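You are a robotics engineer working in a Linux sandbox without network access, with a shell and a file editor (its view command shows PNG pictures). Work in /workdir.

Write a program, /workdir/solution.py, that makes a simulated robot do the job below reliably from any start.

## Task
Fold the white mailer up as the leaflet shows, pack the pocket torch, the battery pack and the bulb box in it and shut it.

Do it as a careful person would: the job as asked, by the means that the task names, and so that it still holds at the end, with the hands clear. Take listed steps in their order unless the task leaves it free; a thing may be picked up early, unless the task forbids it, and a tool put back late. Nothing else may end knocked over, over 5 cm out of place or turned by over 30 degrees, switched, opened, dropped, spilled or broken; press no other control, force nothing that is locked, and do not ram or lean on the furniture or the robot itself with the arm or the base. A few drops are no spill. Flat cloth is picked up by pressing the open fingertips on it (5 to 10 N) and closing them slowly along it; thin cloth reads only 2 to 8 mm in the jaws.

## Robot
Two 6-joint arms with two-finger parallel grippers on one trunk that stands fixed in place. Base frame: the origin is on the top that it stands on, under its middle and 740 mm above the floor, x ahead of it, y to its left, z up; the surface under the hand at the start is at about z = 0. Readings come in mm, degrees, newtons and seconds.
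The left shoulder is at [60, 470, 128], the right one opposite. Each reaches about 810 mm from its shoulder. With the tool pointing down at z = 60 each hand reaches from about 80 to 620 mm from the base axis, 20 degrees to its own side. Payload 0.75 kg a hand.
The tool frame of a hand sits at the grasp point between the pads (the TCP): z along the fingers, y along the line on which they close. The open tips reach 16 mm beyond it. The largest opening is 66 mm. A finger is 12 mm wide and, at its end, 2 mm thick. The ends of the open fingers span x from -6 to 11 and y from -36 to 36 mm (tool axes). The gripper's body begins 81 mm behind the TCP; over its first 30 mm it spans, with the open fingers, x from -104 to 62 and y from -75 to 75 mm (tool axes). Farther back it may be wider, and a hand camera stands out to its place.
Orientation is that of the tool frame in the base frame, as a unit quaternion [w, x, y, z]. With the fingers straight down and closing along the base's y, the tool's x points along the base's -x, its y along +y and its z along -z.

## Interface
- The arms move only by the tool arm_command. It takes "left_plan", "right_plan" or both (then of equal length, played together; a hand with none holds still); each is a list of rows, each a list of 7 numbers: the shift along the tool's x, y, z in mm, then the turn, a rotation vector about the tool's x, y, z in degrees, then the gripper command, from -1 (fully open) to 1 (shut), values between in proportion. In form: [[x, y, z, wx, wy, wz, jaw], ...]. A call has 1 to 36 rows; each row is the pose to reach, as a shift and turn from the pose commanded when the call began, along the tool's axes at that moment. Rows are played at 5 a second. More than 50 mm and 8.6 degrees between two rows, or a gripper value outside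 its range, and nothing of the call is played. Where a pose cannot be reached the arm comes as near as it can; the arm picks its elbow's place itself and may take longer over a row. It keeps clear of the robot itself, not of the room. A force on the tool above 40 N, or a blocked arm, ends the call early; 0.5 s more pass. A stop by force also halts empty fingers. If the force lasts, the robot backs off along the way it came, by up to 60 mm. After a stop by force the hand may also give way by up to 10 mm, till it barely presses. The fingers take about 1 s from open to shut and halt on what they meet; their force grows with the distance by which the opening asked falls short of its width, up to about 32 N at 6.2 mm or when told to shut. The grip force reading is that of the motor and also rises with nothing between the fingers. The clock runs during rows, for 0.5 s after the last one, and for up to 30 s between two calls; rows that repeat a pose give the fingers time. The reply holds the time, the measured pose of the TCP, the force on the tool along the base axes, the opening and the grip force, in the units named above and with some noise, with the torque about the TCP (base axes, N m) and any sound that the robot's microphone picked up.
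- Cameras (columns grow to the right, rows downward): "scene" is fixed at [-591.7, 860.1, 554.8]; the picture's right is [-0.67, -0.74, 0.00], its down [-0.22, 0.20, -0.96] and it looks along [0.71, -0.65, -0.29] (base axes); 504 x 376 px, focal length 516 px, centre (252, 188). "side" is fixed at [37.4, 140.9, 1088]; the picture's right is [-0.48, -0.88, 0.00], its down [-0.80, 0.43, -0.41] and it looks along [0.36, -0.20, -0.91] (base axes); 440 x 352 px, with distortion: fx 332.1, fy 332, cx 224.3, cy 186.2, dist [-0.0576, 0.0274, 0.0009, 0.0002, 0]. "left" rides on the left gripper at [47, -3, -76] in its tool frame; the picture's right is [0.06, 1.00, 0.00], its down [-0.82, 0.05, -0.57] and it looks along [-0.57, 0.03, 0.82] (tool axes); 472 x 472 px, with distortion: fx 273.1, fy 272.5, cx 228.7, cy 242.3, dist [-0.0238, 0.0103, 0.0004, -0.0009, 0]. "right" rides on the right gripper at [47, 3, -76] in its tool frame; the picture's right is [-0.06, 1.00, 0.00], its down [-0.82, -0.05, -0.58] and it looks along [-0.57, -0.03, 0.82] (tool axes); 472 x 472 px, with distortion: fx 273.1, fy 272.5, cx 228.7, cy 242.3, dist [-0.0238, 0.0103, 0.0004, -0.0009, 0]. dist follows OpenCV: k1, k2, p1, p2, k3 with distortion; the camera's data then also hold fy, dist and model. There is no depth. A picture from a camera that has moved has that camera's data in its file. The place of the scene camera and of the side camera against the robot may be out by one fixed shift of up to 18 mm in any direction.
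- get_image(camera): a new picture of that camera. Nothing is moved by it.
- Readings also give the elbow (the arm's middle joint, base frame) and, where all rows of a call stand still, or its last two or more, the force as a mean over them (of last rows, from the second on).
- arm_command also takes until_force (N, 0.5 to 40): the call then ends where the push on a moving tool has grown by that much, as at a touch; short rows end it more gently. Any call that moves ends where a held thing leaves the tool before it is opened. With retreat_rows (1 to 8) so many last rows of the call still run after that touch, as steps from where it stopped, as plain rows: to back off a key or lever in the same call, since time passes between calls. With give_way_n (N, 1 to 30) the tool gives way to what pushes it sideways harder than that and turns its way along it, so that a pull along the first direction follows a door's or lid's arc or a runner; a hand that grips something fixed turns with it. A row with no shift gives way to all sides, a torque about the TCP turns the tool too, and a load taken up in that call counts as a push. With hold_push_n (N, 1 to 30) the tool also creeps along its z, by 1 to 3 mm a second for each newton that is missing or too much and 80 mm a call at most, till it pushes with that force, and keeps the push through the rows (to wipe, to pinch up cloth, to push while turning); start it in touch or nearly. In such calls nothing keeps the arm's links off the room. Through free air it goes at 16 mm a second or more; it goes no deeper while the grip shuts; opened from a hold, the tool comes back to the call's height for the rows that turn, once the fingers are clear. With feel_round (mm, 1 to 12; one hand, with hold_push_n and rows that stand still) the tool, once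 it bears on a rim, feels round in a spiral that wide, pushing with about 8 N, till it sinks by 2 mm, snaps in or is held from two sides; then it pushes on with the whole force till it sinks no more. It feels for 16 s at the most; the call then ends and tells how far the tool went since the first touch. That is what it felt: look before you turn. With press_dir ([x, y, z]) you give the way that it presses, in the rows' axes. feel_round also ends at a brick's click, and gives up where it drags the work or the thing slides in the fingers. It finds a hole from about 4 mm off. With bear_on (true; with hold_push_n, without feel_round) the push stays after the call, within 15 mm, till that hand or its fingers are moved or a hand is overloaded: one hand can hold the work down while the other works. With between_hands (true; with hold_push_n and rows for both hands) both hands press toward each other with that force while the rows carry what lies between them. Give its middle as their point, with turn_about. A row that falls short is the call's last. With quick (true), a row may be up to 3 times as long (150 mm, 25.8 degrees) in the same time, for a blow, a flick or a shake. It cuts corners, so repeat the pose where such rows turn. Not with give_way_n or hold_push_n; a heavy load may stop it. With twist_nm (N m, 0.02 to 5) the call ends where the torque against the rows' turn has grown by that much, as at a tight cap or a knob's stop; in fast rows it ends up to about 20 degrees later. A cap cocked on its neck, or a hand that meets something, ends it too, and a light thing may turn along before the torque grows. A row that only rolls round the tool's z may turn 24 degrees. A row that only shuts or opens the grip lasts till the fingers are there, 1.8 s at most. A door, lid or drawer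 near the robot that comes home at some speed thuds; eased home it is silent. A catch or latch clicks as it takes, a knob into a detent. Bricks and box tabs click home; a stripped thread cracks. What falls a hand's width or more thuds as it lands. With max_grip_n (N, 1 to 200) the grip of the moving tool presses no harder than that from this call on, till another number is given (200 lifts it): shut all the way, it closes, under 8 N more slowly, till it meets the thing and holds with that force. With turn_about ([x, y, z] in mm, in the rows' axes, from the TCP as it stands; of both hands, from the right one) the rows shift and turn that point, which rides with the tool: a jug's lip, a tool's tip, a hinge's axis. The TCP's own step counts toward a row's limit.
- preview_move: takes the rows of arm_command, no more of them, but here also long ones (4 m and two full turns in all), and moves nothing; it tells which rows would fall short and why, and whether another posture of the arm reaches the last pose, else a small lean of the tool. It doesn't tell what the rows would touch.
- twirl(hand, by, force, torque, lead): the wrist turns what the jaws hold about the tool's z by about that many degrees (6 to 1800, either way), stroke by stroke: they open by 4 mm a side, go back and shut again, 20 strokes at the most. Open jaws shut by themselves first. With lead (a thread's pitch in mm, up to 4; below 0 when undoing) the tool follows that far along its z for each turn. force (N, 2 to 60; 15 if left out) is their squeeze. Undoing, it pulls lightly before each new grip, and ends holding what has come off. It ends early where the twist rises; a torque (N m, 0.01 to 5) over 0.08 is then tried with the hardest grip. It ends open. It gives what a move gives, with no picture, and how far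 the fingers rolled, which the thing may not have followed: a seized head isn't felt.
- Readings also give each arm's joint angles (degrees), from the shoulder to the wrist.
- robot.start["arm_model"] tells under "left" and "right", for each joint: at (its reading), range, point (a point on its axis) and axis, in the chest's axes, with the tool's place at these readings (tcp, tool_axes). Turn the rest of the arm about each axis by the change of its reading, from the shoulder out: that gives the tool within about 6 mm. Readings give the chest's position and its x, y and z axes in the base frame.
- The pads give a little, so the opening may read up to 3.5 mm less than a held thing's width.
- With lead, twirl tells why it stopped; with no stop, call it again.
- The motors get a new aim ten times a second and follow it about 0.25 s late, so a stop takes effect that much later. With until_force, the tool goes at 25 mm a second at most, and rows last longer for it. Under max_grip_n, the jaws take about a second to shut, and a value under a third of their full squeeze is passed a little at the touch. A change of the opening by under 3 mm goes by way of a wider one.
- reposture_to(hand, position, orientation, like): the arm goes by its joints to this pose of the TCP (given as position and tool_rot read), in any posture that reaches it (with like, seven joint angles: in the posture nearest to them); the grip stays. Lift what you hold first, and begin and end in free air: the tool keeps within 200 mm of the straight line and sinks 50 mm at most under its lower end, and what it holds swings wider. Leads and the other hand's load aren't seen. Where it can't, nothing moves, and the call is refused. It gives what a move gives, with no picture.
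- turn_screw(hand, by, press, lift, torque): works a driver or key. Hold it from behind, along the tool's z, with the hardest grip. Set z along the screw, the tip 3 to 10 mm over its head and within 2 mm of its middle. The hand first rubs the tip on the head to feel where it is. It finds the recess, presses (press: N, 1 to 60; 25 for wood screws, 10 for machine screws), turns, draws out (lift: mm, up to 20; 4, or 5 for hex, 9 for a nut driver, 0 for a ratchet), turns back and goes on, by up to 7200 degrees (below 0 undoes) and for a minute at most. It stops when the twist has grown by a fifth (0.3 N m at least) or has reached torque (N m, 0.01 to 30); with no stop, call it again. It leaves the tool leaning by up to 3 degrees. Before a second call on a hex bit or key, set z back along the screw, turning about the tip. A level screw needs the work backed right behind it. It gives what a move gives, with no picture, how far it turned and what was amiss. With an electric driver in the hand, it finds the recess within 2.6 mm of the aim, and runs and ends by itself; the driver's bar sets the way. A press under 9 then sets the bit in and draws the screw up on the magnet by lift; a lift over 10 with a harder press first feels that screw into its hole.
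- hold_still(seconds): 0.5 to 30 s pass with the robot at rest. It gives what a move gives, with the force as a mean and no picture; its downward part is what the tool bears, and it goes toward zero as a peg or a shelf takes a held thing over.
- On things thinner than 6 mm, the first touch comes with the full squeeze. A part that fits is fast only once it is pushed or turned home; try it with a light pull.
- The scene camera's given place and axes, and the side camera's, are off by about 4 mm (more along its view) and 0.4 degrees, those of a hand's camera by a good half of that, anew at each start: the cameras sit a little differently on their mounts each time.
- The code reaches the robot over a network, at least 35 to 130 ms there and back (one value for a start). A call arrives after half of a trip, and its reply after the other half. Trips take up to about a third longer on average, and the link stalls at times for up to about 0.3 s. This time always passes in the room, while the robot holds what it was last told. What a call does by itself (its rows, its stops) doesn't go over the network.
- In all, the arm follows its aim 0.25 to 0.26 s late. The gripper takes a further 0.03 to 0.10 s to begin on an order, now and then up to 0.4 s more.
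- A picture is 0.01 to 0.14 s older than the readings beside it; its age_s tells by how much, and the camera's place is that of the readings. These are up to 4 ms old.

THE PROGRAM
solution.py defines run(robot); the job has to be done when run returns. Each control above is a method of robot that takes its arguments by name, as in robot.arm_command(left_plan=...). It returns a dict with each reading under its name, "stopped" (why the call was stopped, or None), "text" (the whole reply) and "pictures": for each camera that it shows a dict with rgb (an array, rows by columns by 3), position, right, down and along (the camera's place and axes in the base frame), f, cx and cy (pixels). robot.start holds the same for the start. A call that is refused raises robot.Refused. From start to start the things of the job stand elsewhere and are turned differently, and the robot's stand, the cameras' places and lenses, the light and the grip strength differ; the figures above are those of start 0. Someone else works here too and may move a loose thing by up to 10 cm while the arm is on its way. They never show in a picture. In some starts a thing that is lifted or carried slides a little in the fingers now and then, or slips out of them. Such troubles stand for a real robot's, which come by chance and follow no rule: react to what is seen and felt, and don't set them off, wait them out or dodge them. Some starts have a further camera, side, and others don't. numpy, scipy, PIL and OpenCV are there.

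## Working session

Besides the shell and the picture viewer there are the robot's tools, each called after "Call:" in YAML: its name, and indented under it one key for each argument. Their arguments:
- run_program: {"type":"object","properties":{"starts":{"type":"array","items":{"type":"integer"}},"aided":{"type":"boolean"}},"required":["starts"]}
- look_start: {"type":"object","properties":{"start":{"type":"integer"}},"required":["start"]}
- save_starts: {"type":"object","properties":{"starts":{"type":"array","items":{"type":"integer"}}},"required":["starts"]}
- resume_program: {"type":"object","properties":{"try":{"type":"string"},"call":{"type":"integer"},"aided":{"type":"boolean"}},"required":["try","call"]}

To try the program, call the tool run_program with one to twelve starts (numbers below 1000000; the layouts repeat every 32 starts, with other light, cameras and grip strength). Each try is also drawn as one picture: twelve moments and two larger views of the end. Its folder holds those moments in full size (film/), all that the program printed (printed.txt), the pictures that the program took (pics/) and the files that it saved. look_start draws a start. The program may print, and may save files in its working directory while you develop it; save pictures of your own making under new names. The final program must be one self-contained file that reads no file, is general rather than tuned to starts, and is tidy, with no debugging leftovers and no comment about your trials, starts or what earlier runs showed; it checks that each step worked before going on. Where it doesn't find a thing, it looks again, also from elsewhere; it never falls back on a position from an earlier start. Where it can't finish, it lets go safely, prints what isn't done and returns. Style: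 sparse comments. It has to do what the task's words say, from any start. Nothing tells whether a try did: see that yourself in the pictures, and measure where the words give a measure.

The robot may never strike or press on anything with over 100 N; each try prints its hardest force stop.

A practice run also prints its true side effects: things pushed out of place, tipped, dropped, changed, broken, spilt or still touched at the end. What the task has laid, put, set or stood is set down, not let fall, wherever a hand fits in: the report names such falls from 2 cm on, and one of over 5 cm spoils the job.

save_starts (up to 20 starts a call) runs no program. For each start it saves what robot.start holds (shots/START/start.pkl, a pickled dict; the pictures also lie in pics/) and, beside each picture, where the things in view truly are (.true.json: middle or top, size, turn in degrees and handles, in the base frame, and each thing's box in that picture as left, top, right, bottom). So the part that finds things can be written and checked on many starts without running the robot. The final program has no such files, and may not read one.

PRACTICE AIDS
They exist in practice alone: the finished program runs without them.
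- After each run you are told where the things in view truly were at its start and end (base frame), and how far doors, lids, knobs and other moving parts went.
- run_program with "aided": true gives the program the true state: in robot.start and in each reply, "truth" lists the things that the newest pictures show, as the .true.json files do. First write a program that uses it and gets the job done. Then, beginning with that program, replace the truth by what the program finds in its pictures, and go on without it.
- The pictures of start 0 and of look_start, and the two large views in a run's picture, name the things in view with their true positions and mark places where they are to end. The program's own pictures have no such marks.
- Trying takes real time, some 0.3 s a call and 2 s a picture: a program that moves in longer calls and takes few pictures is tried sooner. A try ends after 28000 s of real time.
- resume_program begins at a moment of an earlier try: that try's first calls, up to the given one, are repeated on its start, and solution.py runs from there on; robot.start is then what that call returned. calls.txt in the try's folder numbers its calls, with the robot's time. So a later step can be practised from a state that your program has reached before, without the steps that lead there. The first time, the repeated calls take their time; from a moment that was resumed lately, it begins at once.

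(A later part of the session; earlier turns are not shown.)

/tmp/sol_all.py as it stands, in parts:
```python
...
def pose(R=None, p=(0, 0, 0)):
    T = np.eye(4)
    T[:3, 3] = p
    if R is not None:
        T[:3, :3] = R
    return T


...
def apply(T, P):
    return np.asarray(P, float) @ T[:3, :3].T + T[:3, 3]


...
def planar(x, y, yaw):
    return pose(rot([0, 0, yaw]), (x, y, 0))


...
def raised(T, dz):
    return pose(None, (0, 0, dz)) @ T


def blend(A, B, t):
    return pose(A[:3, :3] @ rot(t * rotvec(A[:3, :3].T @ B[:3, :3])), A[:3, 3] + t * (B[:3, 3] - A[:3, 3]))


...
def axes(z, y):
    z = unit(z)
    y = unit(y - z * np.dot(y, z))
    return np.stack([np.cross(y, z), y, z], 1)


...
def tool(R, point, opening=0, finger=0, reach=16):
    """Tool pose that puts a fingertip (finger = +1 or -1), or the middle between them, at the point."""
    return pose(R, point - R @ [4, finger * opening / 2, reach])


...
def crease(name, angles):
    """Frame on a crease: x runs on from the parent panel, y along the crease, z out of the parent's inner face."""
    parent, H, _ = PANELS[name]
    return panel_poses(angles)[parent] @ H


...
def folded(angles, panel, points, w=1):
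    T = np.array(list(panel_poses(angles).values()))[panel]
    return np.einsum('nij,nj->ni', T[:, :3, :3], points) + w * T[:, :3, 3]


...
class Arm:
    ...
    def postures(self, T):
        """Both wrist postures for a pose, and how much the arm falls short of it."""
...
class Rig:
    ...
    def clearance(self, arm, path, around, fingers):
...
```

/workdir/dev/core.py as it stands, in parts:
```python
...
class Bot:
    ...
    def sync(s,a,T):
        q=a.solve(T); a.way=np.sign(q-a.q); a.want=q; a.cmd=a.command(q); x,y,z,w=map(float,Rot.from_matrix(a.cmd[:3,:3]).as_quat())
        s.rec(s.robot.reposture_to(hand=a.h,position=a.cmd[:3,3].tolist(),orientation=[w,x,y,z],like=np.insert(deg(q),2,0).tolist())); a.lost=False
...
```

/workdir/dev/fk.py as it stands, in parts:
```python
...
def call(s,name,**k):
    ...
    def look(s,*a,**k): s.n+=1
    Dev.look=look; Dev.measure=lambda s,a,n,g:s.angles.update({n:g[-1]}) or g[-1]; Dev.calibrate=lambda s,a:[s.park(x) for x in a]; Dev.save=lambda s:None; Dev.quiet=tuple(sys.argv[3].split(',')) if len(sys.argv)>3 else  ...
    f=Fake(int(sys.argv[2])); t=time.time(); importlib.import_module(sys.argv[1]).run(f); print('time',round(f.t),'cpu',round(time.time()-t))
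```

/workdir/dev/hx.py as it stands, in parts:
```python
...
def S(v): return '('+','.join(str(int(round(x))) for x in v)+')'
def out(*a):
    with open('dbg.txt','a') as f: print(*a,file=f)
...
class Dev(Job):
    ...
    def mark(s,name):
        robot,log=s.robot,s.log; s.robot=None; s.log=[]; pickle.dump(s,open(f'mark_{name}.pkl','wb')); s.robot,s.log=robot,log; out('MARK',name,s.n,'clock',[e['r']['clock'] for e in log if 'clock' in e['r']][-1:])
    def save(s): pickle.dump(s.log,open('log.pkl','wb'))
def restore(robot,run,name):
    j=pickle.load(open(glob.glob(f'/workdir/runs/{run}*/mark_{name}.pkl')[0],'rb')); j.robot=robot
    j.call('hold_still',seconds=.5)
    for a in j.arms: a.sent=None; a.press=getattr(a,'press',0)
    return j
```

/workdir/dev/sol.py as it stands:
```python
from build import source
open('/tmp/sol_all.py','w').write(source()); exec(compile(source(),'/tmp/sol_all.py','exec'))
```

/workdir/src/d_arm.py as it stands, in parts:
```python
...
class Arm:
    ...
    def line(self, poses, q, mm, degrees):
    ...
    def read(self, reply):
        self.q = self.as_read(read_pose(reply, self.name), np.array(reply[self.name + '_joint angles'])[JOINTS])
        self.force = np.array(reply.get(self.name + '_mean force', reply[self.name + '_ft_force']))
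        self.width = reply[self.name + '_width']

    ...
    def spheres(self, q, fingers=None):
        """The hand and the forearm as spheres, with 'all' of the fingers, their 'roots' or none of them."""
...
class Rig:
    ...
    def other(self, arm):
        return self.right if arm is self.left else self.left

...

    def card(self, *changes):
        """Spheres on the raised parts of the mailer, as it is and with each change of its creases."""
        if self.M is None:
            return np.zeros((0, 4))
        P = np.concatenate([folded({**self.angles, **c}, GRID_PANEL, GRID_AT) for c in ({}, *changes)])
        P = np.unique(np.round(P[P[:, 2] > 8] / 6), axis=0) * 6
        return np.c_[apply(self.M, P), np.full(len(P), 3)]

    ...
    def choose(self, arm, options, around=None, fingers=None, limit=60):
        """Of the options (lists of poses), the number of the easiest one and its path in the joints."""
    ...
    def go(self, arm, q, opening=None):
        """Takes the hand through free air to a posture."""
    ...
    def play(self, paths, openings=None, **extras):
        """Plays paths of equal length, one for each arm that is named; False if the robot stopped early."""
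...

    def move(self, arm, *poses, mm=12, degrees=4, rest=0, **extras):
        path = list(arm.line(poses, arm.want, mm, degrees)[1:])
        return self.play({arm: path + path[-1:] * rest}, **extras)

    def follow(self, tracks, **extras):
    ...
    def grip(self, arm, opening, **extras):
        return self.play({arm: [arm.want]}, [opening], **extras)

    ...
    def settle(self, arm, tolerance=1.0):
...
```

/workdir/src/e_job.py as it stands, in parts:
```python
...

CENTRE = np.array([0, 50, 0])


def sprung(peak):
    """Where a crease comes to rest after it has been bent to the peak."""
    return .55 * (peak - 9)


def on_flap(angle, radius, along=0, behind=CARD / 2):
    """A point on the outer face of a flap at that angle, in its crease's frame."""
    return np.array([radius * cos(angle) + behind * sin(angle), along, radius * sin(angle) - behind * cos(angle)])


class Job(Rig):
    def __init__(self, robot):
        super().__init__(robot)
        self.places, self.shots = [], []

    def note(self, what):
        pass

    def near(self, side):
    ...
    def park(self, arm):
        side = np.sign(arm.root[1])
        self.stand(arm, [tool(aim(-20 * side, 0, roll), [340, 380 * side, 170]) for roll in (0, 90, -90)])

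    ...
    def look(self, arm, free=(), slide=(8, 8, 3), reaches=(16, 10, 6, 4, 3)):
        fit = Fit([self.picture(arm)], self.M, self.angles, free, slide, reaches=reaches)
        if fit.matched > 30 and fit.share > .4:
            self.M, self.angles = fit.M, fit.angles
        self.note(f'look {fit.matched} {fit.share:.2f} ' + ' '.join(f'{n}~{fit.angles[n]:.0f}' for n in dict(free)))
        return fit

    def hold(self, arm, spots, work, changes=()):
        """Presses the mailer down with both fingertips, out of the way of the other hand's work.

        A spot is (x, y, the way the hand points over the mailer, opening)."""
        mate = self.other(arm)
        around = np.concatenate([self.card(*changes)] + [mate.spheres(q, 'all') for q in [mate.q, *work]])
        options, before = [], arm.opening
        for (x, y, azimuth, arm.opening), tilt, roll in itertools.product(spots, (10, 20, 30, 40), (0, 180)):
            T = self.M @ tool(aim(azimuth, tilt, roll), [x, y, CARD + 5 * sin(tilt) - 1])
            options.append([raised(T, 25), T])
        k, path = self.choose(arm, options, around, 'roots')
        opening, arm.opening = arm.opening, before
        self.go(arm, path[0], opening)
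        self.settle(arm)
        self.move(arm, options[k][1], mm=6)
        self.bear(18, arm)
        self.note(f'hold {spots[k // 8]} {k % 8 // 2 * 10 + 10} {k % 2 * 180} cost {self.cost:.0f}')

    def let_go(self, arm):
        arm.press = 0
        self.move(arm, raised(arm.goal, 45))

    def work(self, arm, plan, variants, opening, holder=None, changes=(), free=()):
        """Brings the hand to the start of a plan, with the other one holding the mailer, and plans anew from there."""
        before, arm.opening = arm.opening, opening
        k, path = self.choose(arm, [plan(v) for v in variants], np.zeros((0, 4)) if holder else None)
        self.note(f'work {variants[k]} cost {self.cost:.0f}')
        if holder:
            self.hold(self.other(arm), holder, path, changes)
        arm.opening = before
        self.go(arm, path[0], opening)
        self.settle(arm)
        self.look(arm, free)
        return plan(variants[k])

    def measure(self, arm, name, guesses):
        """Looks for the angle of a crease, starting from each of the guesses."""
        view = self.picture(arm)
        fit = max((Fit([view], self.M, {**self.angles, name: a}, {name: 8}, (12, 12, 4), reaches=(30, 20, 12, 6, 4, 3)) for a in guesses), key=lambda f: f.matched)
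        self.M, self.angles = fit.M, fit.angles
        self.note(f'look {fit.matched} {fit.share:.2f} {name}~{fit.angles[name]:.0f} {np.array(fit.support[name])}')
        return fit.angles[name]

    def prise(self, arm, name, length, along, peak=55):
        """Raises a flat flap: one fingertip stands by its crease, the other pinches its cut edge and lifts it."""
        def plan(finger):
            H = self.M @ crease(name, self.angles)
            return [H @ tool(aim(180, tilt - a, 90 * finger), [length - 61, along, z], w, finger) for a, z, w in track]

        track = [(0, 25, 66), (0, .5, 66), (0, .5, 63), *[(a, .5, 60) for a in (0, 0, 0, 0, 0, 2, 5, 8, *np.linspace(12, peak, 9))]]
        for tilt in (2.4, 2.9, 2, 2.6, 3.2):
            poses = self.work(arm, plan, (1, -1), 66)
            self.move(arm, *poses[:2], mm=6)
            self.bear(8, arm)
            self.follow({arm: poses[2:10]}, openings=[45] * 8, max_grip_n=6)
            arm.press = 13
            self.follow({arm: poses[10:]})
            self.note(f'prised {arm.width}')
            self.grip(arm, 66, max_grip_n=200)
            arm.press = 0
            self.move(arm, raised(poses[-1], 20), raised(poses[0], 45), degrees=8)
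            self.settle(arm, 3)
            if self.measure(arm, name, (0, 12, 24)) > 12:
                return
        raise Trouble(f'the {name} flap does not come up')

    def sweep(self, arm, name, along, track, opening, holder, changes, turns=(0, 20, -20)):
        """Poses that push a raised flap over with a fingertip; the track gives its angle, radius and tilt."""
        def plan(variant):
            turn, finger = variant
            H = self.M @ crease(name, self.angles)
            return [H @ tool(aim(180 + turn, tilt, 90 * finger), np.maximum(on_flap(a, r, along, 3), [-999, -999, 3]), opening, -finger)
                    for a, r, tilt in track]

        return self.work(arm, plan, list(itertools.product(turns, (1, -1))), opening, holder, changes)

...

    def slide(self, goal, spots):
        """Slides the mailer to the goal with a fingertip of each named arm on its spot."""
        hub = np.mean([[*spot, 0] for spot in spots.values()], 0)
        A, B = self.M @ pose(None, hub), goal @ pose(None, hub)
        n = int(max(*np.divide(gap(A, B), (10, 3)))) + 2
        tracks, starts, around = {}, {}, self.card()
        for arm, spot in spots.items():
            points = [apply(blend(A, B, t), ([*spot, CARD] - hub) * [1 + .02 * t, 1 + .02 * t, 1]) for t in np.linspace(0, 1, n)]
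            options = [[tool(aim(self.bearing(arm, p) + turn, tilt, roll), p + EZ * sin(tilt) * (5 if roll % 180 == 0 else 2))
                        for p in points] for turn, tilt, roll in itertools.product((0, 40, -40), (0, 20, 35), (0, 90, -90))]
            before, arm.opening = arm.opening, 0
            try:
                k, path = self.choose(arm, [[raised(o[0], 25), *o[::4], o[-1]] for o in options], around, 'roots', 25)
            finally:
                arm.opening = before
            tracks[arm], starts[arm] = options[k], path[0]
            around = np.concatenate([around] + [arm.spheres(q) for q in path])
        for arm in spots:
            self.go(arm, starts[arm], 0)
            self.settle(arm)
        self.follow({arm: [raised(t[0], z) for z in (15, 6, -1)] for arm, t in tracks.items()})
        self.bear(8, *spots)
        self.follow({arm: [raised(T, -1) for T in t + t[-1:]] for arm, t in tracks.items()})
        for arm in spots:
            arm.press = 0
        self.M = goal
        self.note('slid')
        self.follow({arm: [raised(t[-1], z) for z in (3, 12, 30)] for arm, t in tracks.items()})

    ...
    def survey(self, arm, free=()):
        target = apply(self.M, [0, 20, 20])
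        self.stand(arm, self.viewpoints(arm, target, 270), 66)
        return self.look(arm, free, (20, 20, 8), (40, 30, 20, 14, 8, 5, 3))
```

View /workdir/pics/a.png

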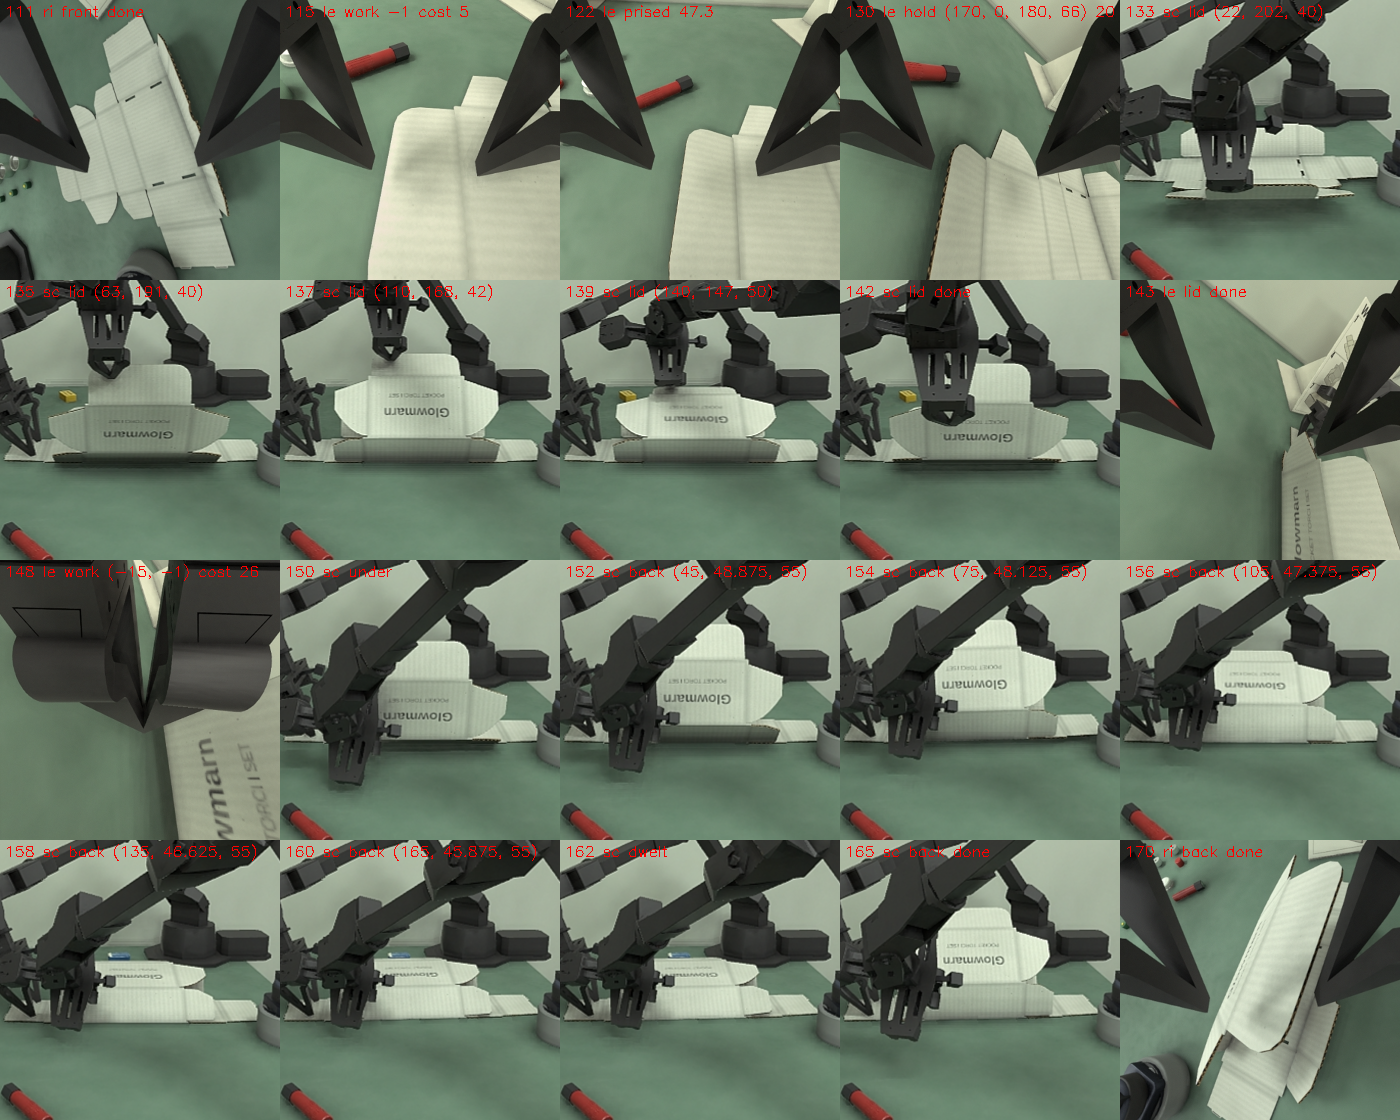

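```bash
cd /workdir; python3 - <<'EOF'
import re
p='src/d_arm.py'; s=open(p).read()
s=s.replace('''    def move(self, arm, *poses, mm=12, degrees=4, rest=0, **extras):
        path = list(arm.line(poses, arm.want, mm, degrees)[1:])
        return self.play({arm: path + path[-1:] * rest}, **extras)
''','''    def move(self, arm, *poses, openings=None, mm=12, degrees=4, rest=0, **extras):
        path, widths = [arm.want], [arm.opening]
        for T, width in zip(poses, openings or widths * len(poses)):
            leg = list(arm.line([T], path[-1], mm, degrees)[1:])
            path, widths = path + leg, widths + list(np.linspace(widths[-1], width, len(leg) + 1)[1:])
        return self.play({arm: path[1:] + path[-1:] * rest}, widths[1:] + widths[-1:] * rest, **extras)
''')
s=s.replace('''    def card(self, *changes):
        """Spheres on the raised parts of the mailer, as it is and with each change of its creases."""
        if self.M is None:
            return np.zeros((0, 4))
        P = np.concatenate([folded({**self.angles, **c}, GRID_PANEL, GRID_AT) for c in ({}, *changes)])
''','''    def card(self, *changes, but=()):
        """Spheres on the raised parts of the mailer, as it is and with each change of its creases."""
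        if self.M is None:
            return np.zeros((0, 4))
        keep = np.array([name not in but for name in PANELS])[GRID_PANEL]
        P = np.concatenate([folded({**self.angles, **c}, GRID_PANEL[keep], GRID_AT[keep]) for c in ({}, *changes)])
''')
open(p,'w').write(s)

p='src/e_job.py'; s=open(p).read()
a=s.index('def sprung'); b=s.index('class Job')
s=s[:a]+'''def on_flap(name, angles, radius, along, behind=3):
    """A point behind a flap's outer face, in the mailer's frame and clear of the table."""
    a = angles.get(name, 0)
    p = apply(crease(name, angles), [radius * cos(a) + behind * sin(a), along, radius * sin(a) - behind * cos(a)])
    return np.r_[p[:2], max(p[2], 4.5)]


'''+s[b:]
a=s.index('    def work(self'); b=s.index('    def measure')
s=s[:a]+'''    def work(self, arm, plan, variants, opening, moving=(), holder=None):
        """Brings the hand to the start of the best variant of a plan, looks, and plans anew from there.

        A holder (spots, changes of the creases) has the other hand press the mailer down first."""
        mate, before, arm.opening = self.other(arm), arm.opening, opening
        around = np.r_[self.card(but=moving), mate.spheres(mate.q, 'all')[:0 if holder else None]]
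        k, path = self.choose(arm, [plan(v) for v in variants], around)
        self.note(f'work {variants[k]} cost {self.cost:.0f}')
        if holder:
            self.hold(mate, path, *holder)
        arm.opening = before
        self.go(arm, path[0], opening)
        self.settle(arm)
        self.look(arm)
        return plan(variants[k])

'''+s[b:]
s=s.replace("def hold(self, arm, spots, work, changes=()):","def hold(self, arm, work, spots, changes):")
s=s.replace("poses = self.work(arm, plan, (1, -1), 66)","poses = self.work(arm, plan, (1, -1), 66, [name])")
a=s.index('    def sweep(self'); b=s.index('    def slide')
s=s[:a]+'''    def sweep(self, arm, track, moving, turns=(0, 20, -20), rolls=(90, -90), holder=None):
        """Poses that take a fingertip along a track of (point, crease frame, tilt, opening).

        The hand points against the frame's z, tilted toward its crease; a negative opening names the leading finger."""
        def plan(variant):
            turn, roll = variant
            return [self.M @ tool(H[:3, :3] @ aim(180 + turn, tilt, roll), point, w, -sin(roll)) for point, H, tilt, w in track]

        return self.work(arm, plan, list(itertools.product(turns, rolls)), abs(track[0][3]), moving, holder)

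    def arc(self, name, along, rows, opening=0):
        H = crease(name, self.angles)
        return [(on_flap(name, {**self.angles, name: a}, r, along), H, tilt, opening) for a, r, tilt in rows]

    def fold_front(self, arm):
        self.prise(arm, 'front', 62.5, 40)
        rows = [(25, 85, 45), (0, 75, 45), (3, 53, 45)] + [(a, 53 - a / 25, 45) for a in range(15, 166, 15)]
        holder = [(15, 38, -90, 66)], [{'front': a} for a in (60, 120, 150)]
        poses = self.sweep(arm, self.arc('front', 30, rows), FRONT, holder=holder)
        self.move(arm, *poses[:3], mm=6)
        self.move(arm, *poses[3:], mm=10, rest=18)
        self.note('over')
        self.move(arm, *poses[:5:-1], raised(poses[0], 50), mm=15)
        self.angles.update({'front': 88, 'front ear+': -12, 'front ear-': -12})
        self.note('front done#')
        self.let_go(self.other(arm))
        self.park(self.other(arm))
        self.survey(arm, dict.fromkeys(FRONT, 10))

    def fold_back(self):
        arm, holder = self.left, self.right
        self.prise(arm, 'tuck', 56.8, 0)
        rows = [(10, 240, 40), (0, 230, 40), (2, 205, 40), (8, 205, 40), (22, 202, 40), (40, 198, 40), (63, 191, 40), (90, 179, 40),
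                (110, 168, 42), (126, 157, 46), (140, 147, 50)]
        spots = [(143, -10, 180, 66), (170, 0, 180, 66)]
        changes = [{'back': a, 'lid': b} for a, b in ((35, 35), (50, 55), (65, 72), (110, 39), (130, 39), (170, -40))]
        poses = self.sweep(arm, self.arc('back', -35, rows, 66), BACK, holder=(spots, changes))
        self.move(arm, *poses[:3], mm=6)
        self.move(arm, *poses[3:], mm=15, rest=8)
        self.move(arm, *poses[:5:-1], mm=25)
        self.move(arm, raised(poses[0], 110), rest=1)
        self.angles.update(back=30, lid=47)
        self.note('lid done#')
        self.look(arm, {'back': 8, 'lid': 10, 'tuck': 8}, reaches=(40, 30, 20, 12, 6, 4, 3))
        rows = [(25, 130, 52), (10, 90, 52), (17, 52, 52)] + [(a, 50 - a / 40, 55) for a in (*range(30, 151, 15), 160)]
        poses = self.sweep(arm, self.arc('back', -60, rows), BACK, (0, 15, -15))
        self.move(arm, *poses[:3], mm=8)
        self.move(arm, *poses[3:], mm=10, rest=18)
        self.note('dwelt#')
        self.move(arm, *poses[:5:-1], raised(poses[0], 30), mm=15, rest=1)
        self.angles.update({'back': 86, 'lid': 20})
        self.note('back done#')
        self.let_go(holder)

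    def across(self, name, bent, radius, along, lean, finger):
        """Tool pose in the mailer's frame with a flap between the fingers, leaning along its crease."""
        angles = {**self.angles, **bent}
        P = crease(name, angles) @ pose(rot(-EY * angles.get(name, 0)))
        return P @ tool(axes([-cos(lean), -sin(lean), 0], finger * EZ), [radius, along, 0])

    def seize(self, arm, along, leans, goal=None):
        """Grips the front wall to hold the mailer, and slides it to the goal if there is one."""
        def plan(variant):
            poses = [self.across('front', {'front': min(82, self.angles['front'])}, 40, along, *variant)]
            poses = [self.M @ poses[0] @ pose(None, -EZ * 55), self.M @ poses[0]]
            return poses + [blend(self.M, goal, t) @ inv(self.M) @ poses[1] for t in np.linspace(.1, 1, 10) if goal is not None]

        poses = self.work(arm, plan, list(itertools.product(leans, (1, -1))), 40)
        self.move(arm, *poses[:2], mm=10)
        self.grip(arm, 0, max_grip_n=22)
        self.note(f'seized {arm.width}')
        if goal is not None:
            self.move(arm, *poses[2:], rest=2)
            self.M = goal
            self.note('carried#')

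    def release(self, arm):
        self.grip(arm, 30, max_grip_n=200)
        self.move(arm, arm.goal @ pose(None, -EZ * 60), mm=20)

    def lean_lid(self, arm, side):
        """Leans the lid back, with the tuck flap between the open fingers."""
        def plan(variant):
            poses = [self.across('tuck', {'back': back, 'lid': lid}, 30, -40 * side, *variant) for back, lid in steps]
            return [self.M @ T for T in [poses[0] @ pose(None, -EZ * 70), *poses]]

        steps = np.linspace((self.angles['back'], self.angles['lid']), (66, -46), 9)
        poses = self.work(arm, plan, list(itertools.product(-side * np.array([45, 60, 75]), (1, -1))), 66, BACK)
        self.move(arm, *poses[:2])
        self.note('straddle#')
        self.move(arm, *poses[2:], mm=8, degrees=3, rest=15)
        self.note('leant#')
        self.move(arm, poses[-3], poses[-3] @ pose(None, -EZ * 70), mm=15)
        self.angles.update(lid=-18)
        self.note('lid back#')

    def fold_ear(self, arm, wall, side):
        name, H = f'{wall} ear{MARK[side]}', crease('outer' + MARK[side], self.angles)
        along = 22 * side * (1 if wall == 'back' else -1)
        points = [on_flap(name, {**self.angles, name: a}, 38, along, 5) for a in (min(0, self.angles.get(name, 0)) - 14, *range(0, 151, 15))]
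        points.insert(0, points[0] + [45 * side, 0, 35])
        poses = self.sweep(arm, [(p, H, 52, 0) for p in points], [name], (0, 15, -15), (90, -90, 180))
        self.move(arm, *poses, mm=8, rest=18)
        self.note('ear over#')
        self.move(arm, *poses[:6:-1], poses[7] @ pose(None, -EZ * 50), mm=15)
        self.angles[name] = 86
        self.note('ear done#')

    def fold_side(self, arm, side):
        """Raises a side wall and rolls its inner half over, between the fingers, till the tabs are in their slots."""
        names = outer, rim, inner = [part + MARK[side] for part in ('outer', 'rim', 'inner')]
        self.prise(arm, inner, 60.7, 0)
        H = crease(outer, self.angles)
        track = self.arc(inner, 0, [(25, 85, 40), (0, 75, 40), (3, 51, 40), (20, 50, 40)])
        for wall, curl, tilt, opening in ((12, 32, 40, 0), (25, 42, 40, 30), (40, 54, 40, 66), (55, 66, 40, 66), (68, 78, 38, 66), (80, 90, 35, 66),
                                          (89, 100, 30, None), (90, 110, 22, None), (90, 120, 15, None), (90, 130, 7, None), (90, 140, 0, None),
                                          (90, 150, 0, None), (90, 160, 0, None), (90, 170, 0, None), (90, 180, 0, 0)):
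            point = on_flap(inner, {outer: wall, rim: curl / 2, inner: curl / 2}, 48, 0)
            if opening is None:
                opening = min(66, (90.5 - side * point[0]) / cos(tilt))
            track.append((point if curl < 180 else point + [6.5 * side, 0, 0], H, tilt, -opening))
        poses, openings = self.sweep(arm, track, names, (0,)), [abs(row[3]) for row in track]
        self.move(arm, *poses[:3], mm=6)
        for i in range(3, len(poses), 2):
            self.move(arm, *poses[i:i + 2], openings=openings[i:i + 2], mm=7)
            self.note(f'side {i} w{arm.width}#')
        self.grip(arm, 0)
        self.note(f'shut {arm.width}#')
        self.grip(arm, 26)
        self.move(arm, raised(poses[-1], 90), mm=15)
        self.angles.update(dict.fromkeys(names, 90))
        self.note('side done#')

    def fold_wing(self, arm, side):
        """Folds a wing onto the lid between the fingers."""
        name = 'wing' + MARK[side]
        H, track = crease(name, self.angles), []
        for angle, tilt in ((-40, 120), (-15, 120), (0, 120), (20, 120), (40, 120), (60, 120), (80, 120), (100, 118), (120, 112), (135, 108), (150, 104), (162, 100)):
            point = on_flap(name, {**self.angles, name: angle}, 42, 60 * side)
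            track.append((point, H, tilt, -max(0, (apply(inv(H), point)[2] + 2.5) / sin(tilt))))
        track[0] = (track[1][0] + apply(H, [45, 0, -25]) - H[:3, 3], H, 120, 0)
        poses, openings = self.sweep(arm, track, [name], side * np.array([20, 35, 50])), [abs(row[3]) for row in track]
        for i in range(0, len(poses), 2):
            self.move(arm, *poses[i:i + 2], openings=openings[i:i + 2], mm=7)
            self.note(f'wing {i} w{arm.width}#')
        self.call('hold_still', seconds=3)
        self.move(arm, *poses[-2:5:-1], openings=openings[-2:5:-1], mm=15)
        self.move(arm, poses[6] @ pose(None, -EZ * 60), mm=15)
        self.angles[name] = 95
        self.note('wing done#')

'''+s[b:]
s=s.replace("CENTRE = np.array([0, 50, 0])\n","CENTRE = np.array([0, 50, 0])\nFRONT = ['front', 'front ear+', 'front ear-']\nBACK = ['back', 'back ear+', 'back ear-', 'lid', 'tuck', 'wing+', 'wing-']\n")
open(p,'w').write(s)
EOF
cat > dev/x2.py <<'EOF'
from hx import *
def run(robot):
    j=restore(robot,'019','placed'); L,R=j.arms
    try:
        j.turn(planar(225,-110,0)); j.park(L); j.survey(R)
        j.fold_front(R); j.park(R); j.mark('front')
        j.fold_back(); j.park(L); j.angles.update(j.ta); j.survey(R,{'back':10,'lid':15}); j.mark('back')
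        j.seize(R,-30,(0,-15,15,-30),planar(280,-50,90)); j.release(R); j.survey(R,{'back':10,'lid':15,'front':10}); j.mark('turned')
        j.seize(R,-45,(-30,-45))
        j.lean_lid(L,1); j.fold_ear(L,'back',1); j.fold_ear(L,'front',1)
        j.release(R); j.park(R); j.seize(L,45,(30,45))
        j.fold_ear(R,'back',-1); j.fold_ear(R,'front',-1)
        j.fold_side(R,-1)
        j.release(L); j.park(L); j.seize(R,-45,(-30,-45))
        j.fold_side(L,1)
        j.fold_wing(L,1)
        j.release(R); j.park(R); j.park(L); j.seize(L,45,(30,45))
        j.fold_wing(R,-1)
    finally: j.save()
EOF
cd dev; python3 fk.py x2 2 'side ,wing ,look,shut'
```

```text
 42 work ((0, 245), (-108, -80)):
 49 slid: r(-109,-83,2) e(0,0,0) F(0,-3,-1)
 54 work -1 cost 5:
 61 prised 65.8: r(40,-72,26) e(0,0,0) F(0,-3,-1)
 63 work (20, 90) cost 13:
 67 hold (15, 38, -90, 66) 30 180 cost 4: l(15,38,4) e(0,0,0) F(0,-1,-3)
 74 over: r(30,-8,16) e(0,0,0) F(0,-3,-1)
 76 front done: r(30,-131,85) e(0,0,0) F(0,-3,-1)
MARK front 82 clock [64.6]
 82 work -1 cost 4:
 89 prised 0.1: l(0,231,26) e(0,0,0) F(0,-1,-3)
 91 work (-20, -90) cost 3:
 94 hold (170, 0, 180, 66) 30 180 cost 11: r(170,0,4) e(0,0,0) F(0,-3,-1)
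102 lid done: l(26,266,171) e(0,0,0) F(0,-1,-3)
103 work (-15, -90) cost 20:
110 dwelt: l(60,10,20) e(0,0,0) F(0,-1,-3)
112 back done: l(60,172,84) e(0,0,0) F(0,-1,-3)
MARK back 116 clock [128.39999999999998]Traceback (most recent call last):
  File "/workdir/dev/fk.py", line 23, in <module>
    f=Fake(int(sys.argv[2])); t=time.time(); importlib.import_module(sys.argv[1]).run(f); print('time',round(f.t),'cpu',round(time.time()-t))
                                             ~~~~~~~~~~~~~~~~~~~~~~~~~~~~~~~~~~~~~~~~^^^
  File "/workdir/dev/x2.py", line 8, in run
    j.seize(R,-30,(0,-15,15,-30),planar(280,-50,90)); j.release(R); j.survey(R,{'back':10,'lid':15,'front':10}); j.mark('turned')
    ~~~~~~~^^^^^^^^^^^^^^^^^^^^^^^^^^^^^^^^^^^^^^^^^
  File "/tmp/sol_all.py", line 868, in seize
    poses = self.work(arm, plan, list(itertools.product(leans, (1, -1))), 40)
  File "/tmp/sol_all.py", line 760, in work
    k, path = self.choose(arm, [plan(v) for v in variants], around)
              ~~~~~~~~~~~^^^^^^^^^^^^^^^^^^^^^^^^^^^^^^^^^^^^^^^^^^
  File "/tmp/sol_all.py", line 518, in choose
    raise Trouble(f'the {arm.name} hand has no way to work at {np.round(options[0][-1][:3, 3])}')
sol.Trouble: the right hand has no way to work at [388. -76.   2.]
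```

```bash
cd /workdir/dev; python3 - <<'EOF'
s=open('hx.py').read()
s=s.replace("    def save(s)","    def sync(s): s.angles.update(s.ta)\n    def save(s)")
open('hx.py','w').write(s)
s=open('fk.py').read()
s=s.replace("Dev.save=lambda s:None;","Dev.save=Dev.sync=lambda s:None;")
open('fk.py','w').write(s)
EOF
sed -i 's/j.angles.update(j.ta)/j.sync()/' x2.py; python3 fk.py x2 2 'side ,wing ,look,shut' | tail -n +17
```

```text
112 back done: l(60,172,84) e(0,0,0) F(0,-1,-3)
MARK back 118 clock [132.39999999999998]
118 work (-30, 1) cost 38:
123 seized 65.8: r(-30,-58,41) e(0,0,0) F(0,-3,-1)
125 carried: r(-30,-58,41) e(0,0,0) F(-3,0,-1)
MARK turned 132 clock [153.8]
132 work (-45, -1) cost 2:
139 seized 65.8: r(-45,-58,41) e(0,0,0) F(-3,0,-1)
139 work (np.int64(-75), 1) cost 6:
144 straddle: l(40,10,185) e(0,0,0) F(-1,0,-3)
147 leant: l(40,195,115) e(0,0,0) F(-1,0,-3)
149 lid back: l(108,169,172) e(0,0,0) F(-1,0,-3)
149 work (-15, 90) cost 20:
156 ear over: l(55,31,25) e(0,0,0) F(-1,0,-3)
158 ear done: l(138,9,57) e(0,0,0) F(-1,0,-3)
158 work (-15, 90) cost 5:
163 ear over: l(55,-30,24) e(0,0,0) F(-1,0,-3)
165 ear done: l(138,-28,56) e(0,0,0) F(-1,0,-3)
168 work (45, 1) cost 2:
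174 seized 0.1: l(45,-58,41) e(0,0,0) F(-1,0,-3)
174 work (15, -90) cost 20:
180 ear over: r(-55,31,25) e(0,0,0) F(-3,0,-1)
182 ear done: r(-138,9,57) e(0,0,0) F(-3,0,-1)
182 work (15, -90) cost 5:
187 ear over: r(-55,-30,24) e(0,0,0) F(-3,0,-1)
189 ear done: r(-138,-28,56) e(0,0,0) F(-3,0,-1)
189 work 1 cost 34:
197 prised 65.8: r(-176,0,26) e(0,0,0) F(-3,0,-1)
199 work (0, 90) cost 12:
228 work (-30, -1) cost 2:
234 seized 65.8: r(-45,-58,41) e(0,0,0) F(-3,0,-1)
234 work -1 cost 37:
241 prised 0.1: l(176,0,26) e(0,0,0) F(-1,0,-3)
243 work (0, -90) cost 12:
269 work (np.int64(35), 90) cost 6:
293 work (45, 1) cost 3:
298 seized 0.1: l(45,-58,41) e(0,0,0) F(-1,0,-3)Traceback (most recent call last):
  File "/workdir/dev/fk.py", line 23, in <module>
    f=Fake(int(sys.argv[2])); t=time.time(); importlib.import_module(sys.argv[1]).run(f); print('time',round(f.t),'cpu',round(time.time()-t))
                                             ~~~~~~~~~~~~~~~~~~~~~~~~~~~~~~~~~~~~~~~~^^^
  File "/workdir/dev/x2.py", line 18, in run
    j.fold_wing(R,-1)
    ~~~~~~~~~~~^^^^^^
  File "/tmp/sol_all.py", line 942, in fold_wing
    poses, openings = self.sweep(arm, track, [name], side * np.array([20, 35, 50])), [abs(row[3]) for row in track]
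                      ~~~~~~~~~~^^^^^^^^^^^^^^^^^^^^^^^^^^^^^^^^^^^^^^^^^^^^^^^^^^^
  File "/tmp/sol_all.py", line 809, in sweep
    return self.work(arm, plan, list(itertools.product(turns, rolls)), abs(track[0][3]), moving, holder)
           ~~~~~~~~~^^^^^^^^^^^^^^^^^^^^^^^^^^^^^^^^^^^^^^^^^^^^^^^^^^^^^^^^^^^^^^^^^^^^^^^^^^^^^^^^^^^^
  File "/tmp/sol_all.py", line 760, in work
    k, path = self.choose(arm, [plan(v) for v in variants], around)
              ~~~~~~~~~~~^^^^^^^^^^^^^^^^^^^^^^^^^^^^^^^^^^^^^^^^^^
  File "/tmp/sol_all.py", line 518, in choose
    raise Trouble(f'the {arm.name} hand has no way to work at {np.round(options[0][-1][:3, 3])}')
sol.Trouble: the right hand has no way to work at [ 204. -103.  122.]
```

```bash
cd /workdir/dev; python3 - <<'EOF'
s=open('hx.py').read()
s=s.replace("    def sync(s)",'''    def choose(s,arm,options,around=None,fingers=None,limit=60):
        s.cost=99
        try: return super().choose(arm,options,around,fingers,limit)
        finally:
            if s.cost>float(os.environ.get('WHY',999)):
                m=s.other(arm); A=np.r_[s.fixtures,m.spheres(m.q,'all') if around is None else around]; I=inv(s.M); rows=[]
                for k,poses in enumerate(options):
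                    for q in arm.postures(poses[0])[0]:
                        try: p=arm.line(poses,q-arm.offset,25,8)
                        except Trouble as e: rows.append((999,f'      {k} {e} q{S(q)}')); continue
                        c=s.clearance(arm,p,A,fingers); i=c.argmin(); P=arm.spheres(p[i],fingers); D=cdist(P[:,:3],A[:,:3])-P[:,3:]-A[:,3]; a,b=np.unravel_index(D.argmin(),D.shape)
                        f=np.abs(np.diff(p,axis=0)).max(); ro=min(map(arm.room,p)); q5=np.abs(p[:,4]).min()
                        rows.append((max(0,f-14)+max(0,10-ro)+max(0,14-q5)+1.5*max(0,20-c.min()),f'      {k} fast {f:.0f} room {ro:.0f} q5 {q5:.0f} clear {c.min():.0f} at {i}/{len(p)} sph{a} {D.min():.0f} vs {S(apply(I,A[b,:3]))} q{S(p[0])}'))
                for r in sorted(rows)[:int(os.environ.get('TOP',3))]: out(r[1])
    def sync(s)''')
open('hx.py','w').write(s)
EOF
sed -i "s/self.prise(arm, inner, 60.7, 0)/self.prise(arm, inner, 60.7, -22 * side)/" ../src/e_job.py
WHY=15 python3 fk.py x2 2 'side ,wing ,look,shut,ear,seized,prised,lid,stra,lean' 2>&1| tail -n +9 | grep -v '^  File\|^    [a-z~ ]*[~^]'
```

```text
 82 work -1 cost 4:
 91 work (-20, -90) cost 3:
 94 hold (170, 0, 180, 66) 30 180 cost 11: r(170,0,4) e(0,0,0) F(0,-3,-1)
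      5 fast 4 room 15 q5 41 clear 8 at 15/16 sph4 16 vs (207,41,61) q(43,19,116,-108,-48,146)
      5 fast 4 room 29 q5 39 clear 8 at 15/16 sph4 16 vs (207,41,61) q(43,19,116,72,46,-34)
      0 fast 6 room 20 q5 23 clear 8 at 15/16 sph5 75 vs (207,41,61) q(48,13,125,89,31,143)
103 work (-15, -90) cost 20:
110 dwelt: l(60,10,20) e(0,0,0) F(0,-1,-3)
112 back done: l(60,172,84) e(0,0,0) F(0,-1,-3)
      9 fast 0 room 41 q5 85 clear 11 at 1/3 sph14 11 vs (0,-6,204) q(80,-1,103,-23,85,-29)
      9 fast 0 room 18 q5 86 clear 11 at 1/3 sph14 11 vs (0,-6,204) q(80,-1,103,157,-86,151)
      10 fast 0 room 35 q5 91 clear 10 at 1/3 sph10 10 vs (-66,-6,204) q(67,3,96,0,91,-6)
MARK back 118 clock [132.39999999999998]
      6 fast 18 room 25 q5 17 clear -0 at 17/25 sph4 -0 vs (72,0,198) q(89,-8,130,-37,55,109)
      2 fast 9 room 17 q5 36 clear -6 at 24/25 sph2 -6 vs (72,24,168) q(76,-10,126,-16,53,82)
      4 fast 4 room 26 q5 58 clear -25 at 17/25 sph2 -25 vs (60,30,156) q(52,2,114,18,68,41)
118 work (-30, 1) cost 38:
125 carried: r(-30,-58,41) e(0,0,0) F(-3,0,-1)
MARK turned 132 clock [153.8]
132 work (-45, -1) cost 2:
139 work (np.int64(-75), 1) cost 6:
      6 fast 4 room 41 q5 40 clear 9 at 15/16 sph3 9 vs (132,72,102) q(45,4,137,-99,-45,-43)
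      6 fast 4 room 32 q5 38 clear 9 at 15/16 sph3 9 vs (132,72,102) q(45,4,137,81,43,137)
      7 fast 4 room 31 q5 41 clear 7 at 15/16 sph5 7 vs (120,66,90) q(44,5,136,-100,-45,138)
149 work (-15, 90) cost 20:
158 work (-15, 90) cost 5:
168 work (45, 1) cost 2:
      4 fast 5 room 30 q5 45 clear 9 at 15/16 sph3 9 vs (-132,72,102) q(25,-5,148,72,54,133)
      4 fast 5 room 30 q5 46 clear 9 at 15/16 sph3 9 vs (-132,72,102) q(25,-5,148,-108,-55,-47)
      3 fast 4 room 31 q5 46 clear 7 at 15/16 sph5 7 vs (-120,66,90) q(25,-3,147,-109,-56,133)
174 work (15, -90) cost 20:
182 work (15, -90) cost 5:
      0 fast 6 room 24 q5 46 clear -3 at 18/21 sph2 -3 vs (-84,-30,60) q(42,6,121,2,51,38)
      1 fast 6 room 24 q5 46 clear -16 at 20/21 sph4 -16 vs (-72,66,90) q(43,5,122,2,51,-141)
      0 the right hand cannot reach [ 306. -242.   41.] q(42,6,121,-178,-52,-140)
189 work 1 cost 38:
199 work (0, 90) cost 12:
228 work (-30, -1) cost 2:
      1 fast 7 room 6 q5 52 clear -3 at 18/21 sph0 -3 vs (84,-30,60) q(53,18,104,0,56,46)
      0 fast 7 room 7 q5 51 clear -16 at 20/21 sph4 -16 vs (72,66,90) q(54,17,105,0,55,-133)
      0 the left hand cannot reach [298. 142.  41.] q(53,17,105,-178,-56,52)
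234 work -1 cost 43:
243 work (0, -90) cost 12:
269 work (np.int64(35), 90) cost 6:
293 work (45, 1) cost 3:
      1 fast 10 room 3 q5 44 clear -11 at 0/15 sph7 -11 vs (-420,220,90) q(104,1,175,49,-83,-35)
      0 fast 10 room 3 q5 46 clear -16 at 0/15 sph7 -16 vs (-420,220,90) q(102,6,175,48,-86,149)
      0 the right hand cannot reach [ 210. -110.  123.] q(102,6,175,-132,86,-28)
Traceback (most recent call last):
sol.Trouble: the right hand has no way to work at [ 204. -103.  122.]
```

```bash
cd /workdir; python3 - <<'EOF'
p='src/e_job.py'; s=open(p).read()
s=s.replace("def prise(self, arm, name, length, along, peak=55):","def prise(self, arm, name, length, along, peak=40):")
s=s.replace("*np.linspace(12, peak, 9))]]","*np.linspace(12, peak, 7), *[peak] * 12)]]")
s=s.replace("min(82, self.angles['front'])","min(80, self.angles['front'])")
open(p,'w').write(s)
EOF
cat > dev/x2.py <<'EOF'
from hx import *
def run(robot):
    j=restore(robot,'019','placed'); L,R=j.arms
    try:
        j.turn(planar(225,-110,0)); j.park(L); j.survey(R)
        j.fold_front(R); j.park(R); j.mark('front')
        j.fold_back(); j.park(L); j.sync(); j.survey(R,{'back':10,'lid':15}); j.mark('back')
        j.seize(R,-30,(0,-15,15,-30),planar(290,-40,90)); j.release(R); j.survey(R,{'back':10,'lid':15,'front':10}); j.mark('turned')
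        j.seize(R,-45,(-30,-45))
        j.lean_lid(L,1); j.fold_ear(L,'back',1); j.fold_ear(L,'front',1)
        j.release(R); j.park(R); j.seize(L,45,(30,45))
        j.fold_ear(R,'back',-1); j.fold_ear(R,'front',-1)
        j.release(L); j.park(L); j.park(R); j.mark('ears')
    finally: j.save()
EOF
cd dev; WHY=25 python3 fk.py x2 2 'side ,wing ,look,shut,ear,seized,prised,lid,stra,lean' 2>&1| tail -n +9 | grep -v '^  File\|^    [a-z~ ]*[~^]'
```

```text
 82 work -1 cost 2:
 91 work (-20, -90) cost 3:
 94 hold (170, 0, 180, 66) 30 180 cost 11: r(170,0,4) e(0,0,0) F(0,-3,-1)
103 work (-15, -90) cost 20:
110 dwelt: l(60,10,20) e(0,0,0) F(0,-1,-3)
112 back done: l(60,172,84) e(0,0,0) F(0,-1,-3)
MARK back 118 clock [135.99999999999997]
      6 fast 19 room 16 q5 16 clear 6 at 16/25 sph4 6 vs (72,0,198) q(89,-10,132,-38,53,111)
      2 fast 9 room 9 q5 34 clear -8 at 24/25 sph2 -8 vs (96,30,150) q(75,-12,128,-15,50,82)
      0 fast 7 room 32 q5 45 clear -25 at 20/25 sph2 -25 vs (72,24,168) q(61,-8,123,6,56,56)
118 work (-30, 1) cost 30:
125 carried: r(-30,-59,41) e(0,0,0) F(-3,0,-1)
MARK turned 131 clock [155.4]
131 work (-45, -1) cost 2:
138 work (np.int64(-75), 1) cost 6:
148 work (-15, 90) cost 20:
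157 work (-15, 90) cost 5:
167 work (45, 1) cost 2:
173 work (15, -90) cost 20:
181 work (15, -90) cost 5:
MARK ears 192 clock [267.40000000000015]
time 267 cpu 3
```

Call:
resume_program:
  try: "019_start2"
  call: 41
  aided: true

```text
start 2: the program crashed; ended at 202 s after 89 calls; force stops 0; side effects: none; picture: runs/030_start2/film.png
truly, at the start (base frame, mm): white mailer middle [247.0, -228.0, 2.0], turned -22.0 degrees; pocket torch middle [390.0, 185.0, 9.0], turned -54.0 degrees; white mailer inside top [249.0, -225.0, 3.0], turned -22.0 degrees; battery pack middle [231.0, -447.0, 8.0], turned 1.0 degrees; bulb box middle [353.0, -453.0, 8.0], turned 112.0 degrees; white mailer tuck flap middle [340.0, -2.0, 2.0], turned to -0.0 degrees (shut 90.0, open 0.0); white mailer lid middle [311.0, -74.0, 2.0], turned to -0.0 degrees (shut 90.0, open 0.0); white mailer left lid wing middle [218.0, -36.0, 2.0], turned to 0.0 degrees (shut 90.0, open 0.0); white mailer back wall middle [279.0, -150.0, 2.0], turned to -0.0 degrees (shut 90.0, open 0.0); white mailer left back ear middle [179.0, -111.0, 2.0], turned to 0.0 degrees (shut 90.0, open 0.0); white mailer right lid wing middle [403.0, -112.0, 2.0], turned to 0.0 degrees (shut 90.0, open 0.0); white mailer right front ear middle [316.0, -346.0, 2.0], turned to -0.0 degrees (shut 90.0, open 0.0); white mailer right back ear middle [379.0, -193.0, 2.0], turned to 0.0 degrees (shut 90.0, open 0.0); white mailer right inner wall middle [422.0, -300.0, 2.0], turned to 0.0 degrees (shut 90.0, open 0.0); white mailer right wall top middle [391.0, -287.0, 2.0], turned to 0.0 degrees (shut 90.0, open 0.0); white mailer right outer wall middle [358.0, -274.0, 2.0], turned to -0.0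 degrees (shut 90.0, open 0.0)
truly, at the end (base frame, mm): white mailer middle [234.0, -135.0, 2.0], turned -1.0 degrees; pocket torch middle [390.0, 185.0, 9.0], turned -54.0 degrees; white mailer inside top [234.0, -131.0, 3.0], turned -1.0 degrees; battery pack middle [231.0, -447.0, 8.0], turned 1.0 degrees; bulb box middle [353.0, -453.0, 8.0], turned 112.0 degrees; white mailer tuck flap middle [234.0, -63.0, 192.0], turned to 16.9 degrees (shut 90.0, open 0.0); white mailer lid middle [234.0, -66.0, 114.0], turned to 0.5 degrees (shut 90.0, open 0.0); white mailer left lid wing middle [134.0, -65.0, 114.0], turned to 0.1 degrees (shut 90.0, open 0.0); white mailer front wall middle [233.0, -187.0, 33.0], turned to 89.8 degrees (shut 90.0, open 0.0); white mailer left front ear middle [129.0, -200.0, 32.0], turned to -36.6 degrees (shut 90.0, open 0.0); reflector cup middle [328.0, 360.0, 12.0], turned -90.0 degrees; white mailer back wall middle [234.0, -78.0, 33.0], turned to 81.5 degrees (shut 90.0, open 0.0); white mailer right lid wing middle [334.0, -67.0, 114.0], turned to 0.2 degrees (shut 90.0, open 0.0); reflector cup middle [328.0, 435.0, 12.0], turned -90.0 degrees; lens disc middle [408.0, 360.0, 9.0], turned -90.0 degrees; lens disc middle [408.0, 435.0, 9.0], turned -90.0 degrees
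truly, parts that move: white mailer tuck flap turns from 90 (shut) to 0 (open) degrees: -0 at the start, -0 to 17.7 on the way, 16.9 at the end; white mailer lid turns from 90 (shut) to 0 (open) degrees: -0 at the start, -0 to 8.6 on the way, 0.5 at the end; white mailer left lid wing turns from 90 (shut) to 0 (open) degrees: 0 at the start, 0 to 0.1 on the way, 0.1 at the end; white mailer back wall turns from 90 (shut) to 0 (open) degrees: -0 at the start, -0 to 142.4 on the way, 81.5 at the end; white mailer left back ear turns from 90 (shut) to 0 (open) degrees: 0 at the start, -12.9 to 0 on the way, -12.9 at the end; white mailer right lid wing turns from 90 (shut) to 0 (open) degrees: 0 at the start, 0 to 0.2 on the way, 0.2 at the end; white mailer right front ear turns from 90 (shut) to 0 (open) degrees: -0 at the start, -69.8 to 0.1 on the way, -36.6 at the end; white mailer right back ear turns from 90 (shut) to 0 (open) degrees: 0 at the start, -12.9 to 0.1 on the way, -0.7 at the end
Traceback (most recent call last):
  File "/workdir/dev/x2.py", line 8, in run
    j.seize(R,-30,(0,-15,15,-30),planar(290,-40,90)); j.release(R); j.survey(R,{'back':10,'lid':15,'front':10}); j.mark('turned')
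    ~~~~~~~^^^^^^^^^^^^^^^^^^^^^^^^^^^^^^^^^^^^^^^^^
  File "/tmp/sol_all.py", line 868, in seize
    poses = self.work(arm, plan, list(itertools.product(leans, (1, -1))), 40)
  File "/tmp/sol_all.py", line 760, in work
    k, path = self.choose(arm, [plan(v) for v in variants], around)
              ~~~~~~~~~~~^^^^^^^^^^^^^^^^^^^^^^^^^^^^^^^^^^^^^^^^^^
  File "/workdir/dev/hx.py", line 45, in choose
    try: return super().choose(arm,options,around,fingers,limit)
                ~~~~~~~~~~~~~~^^^^^^^^^^^^^^^^^^^^^^^^^^^^^^^^^^
  File "/tmp/sol_all.py", line 518, in choose
    raise Trouble(f'the {arm.name} hand has no way to work at {np.round(options[0][-1][:3, 3])}')
sol.Trouble: the right hand has no way to work at [352. -66.  57.]
```

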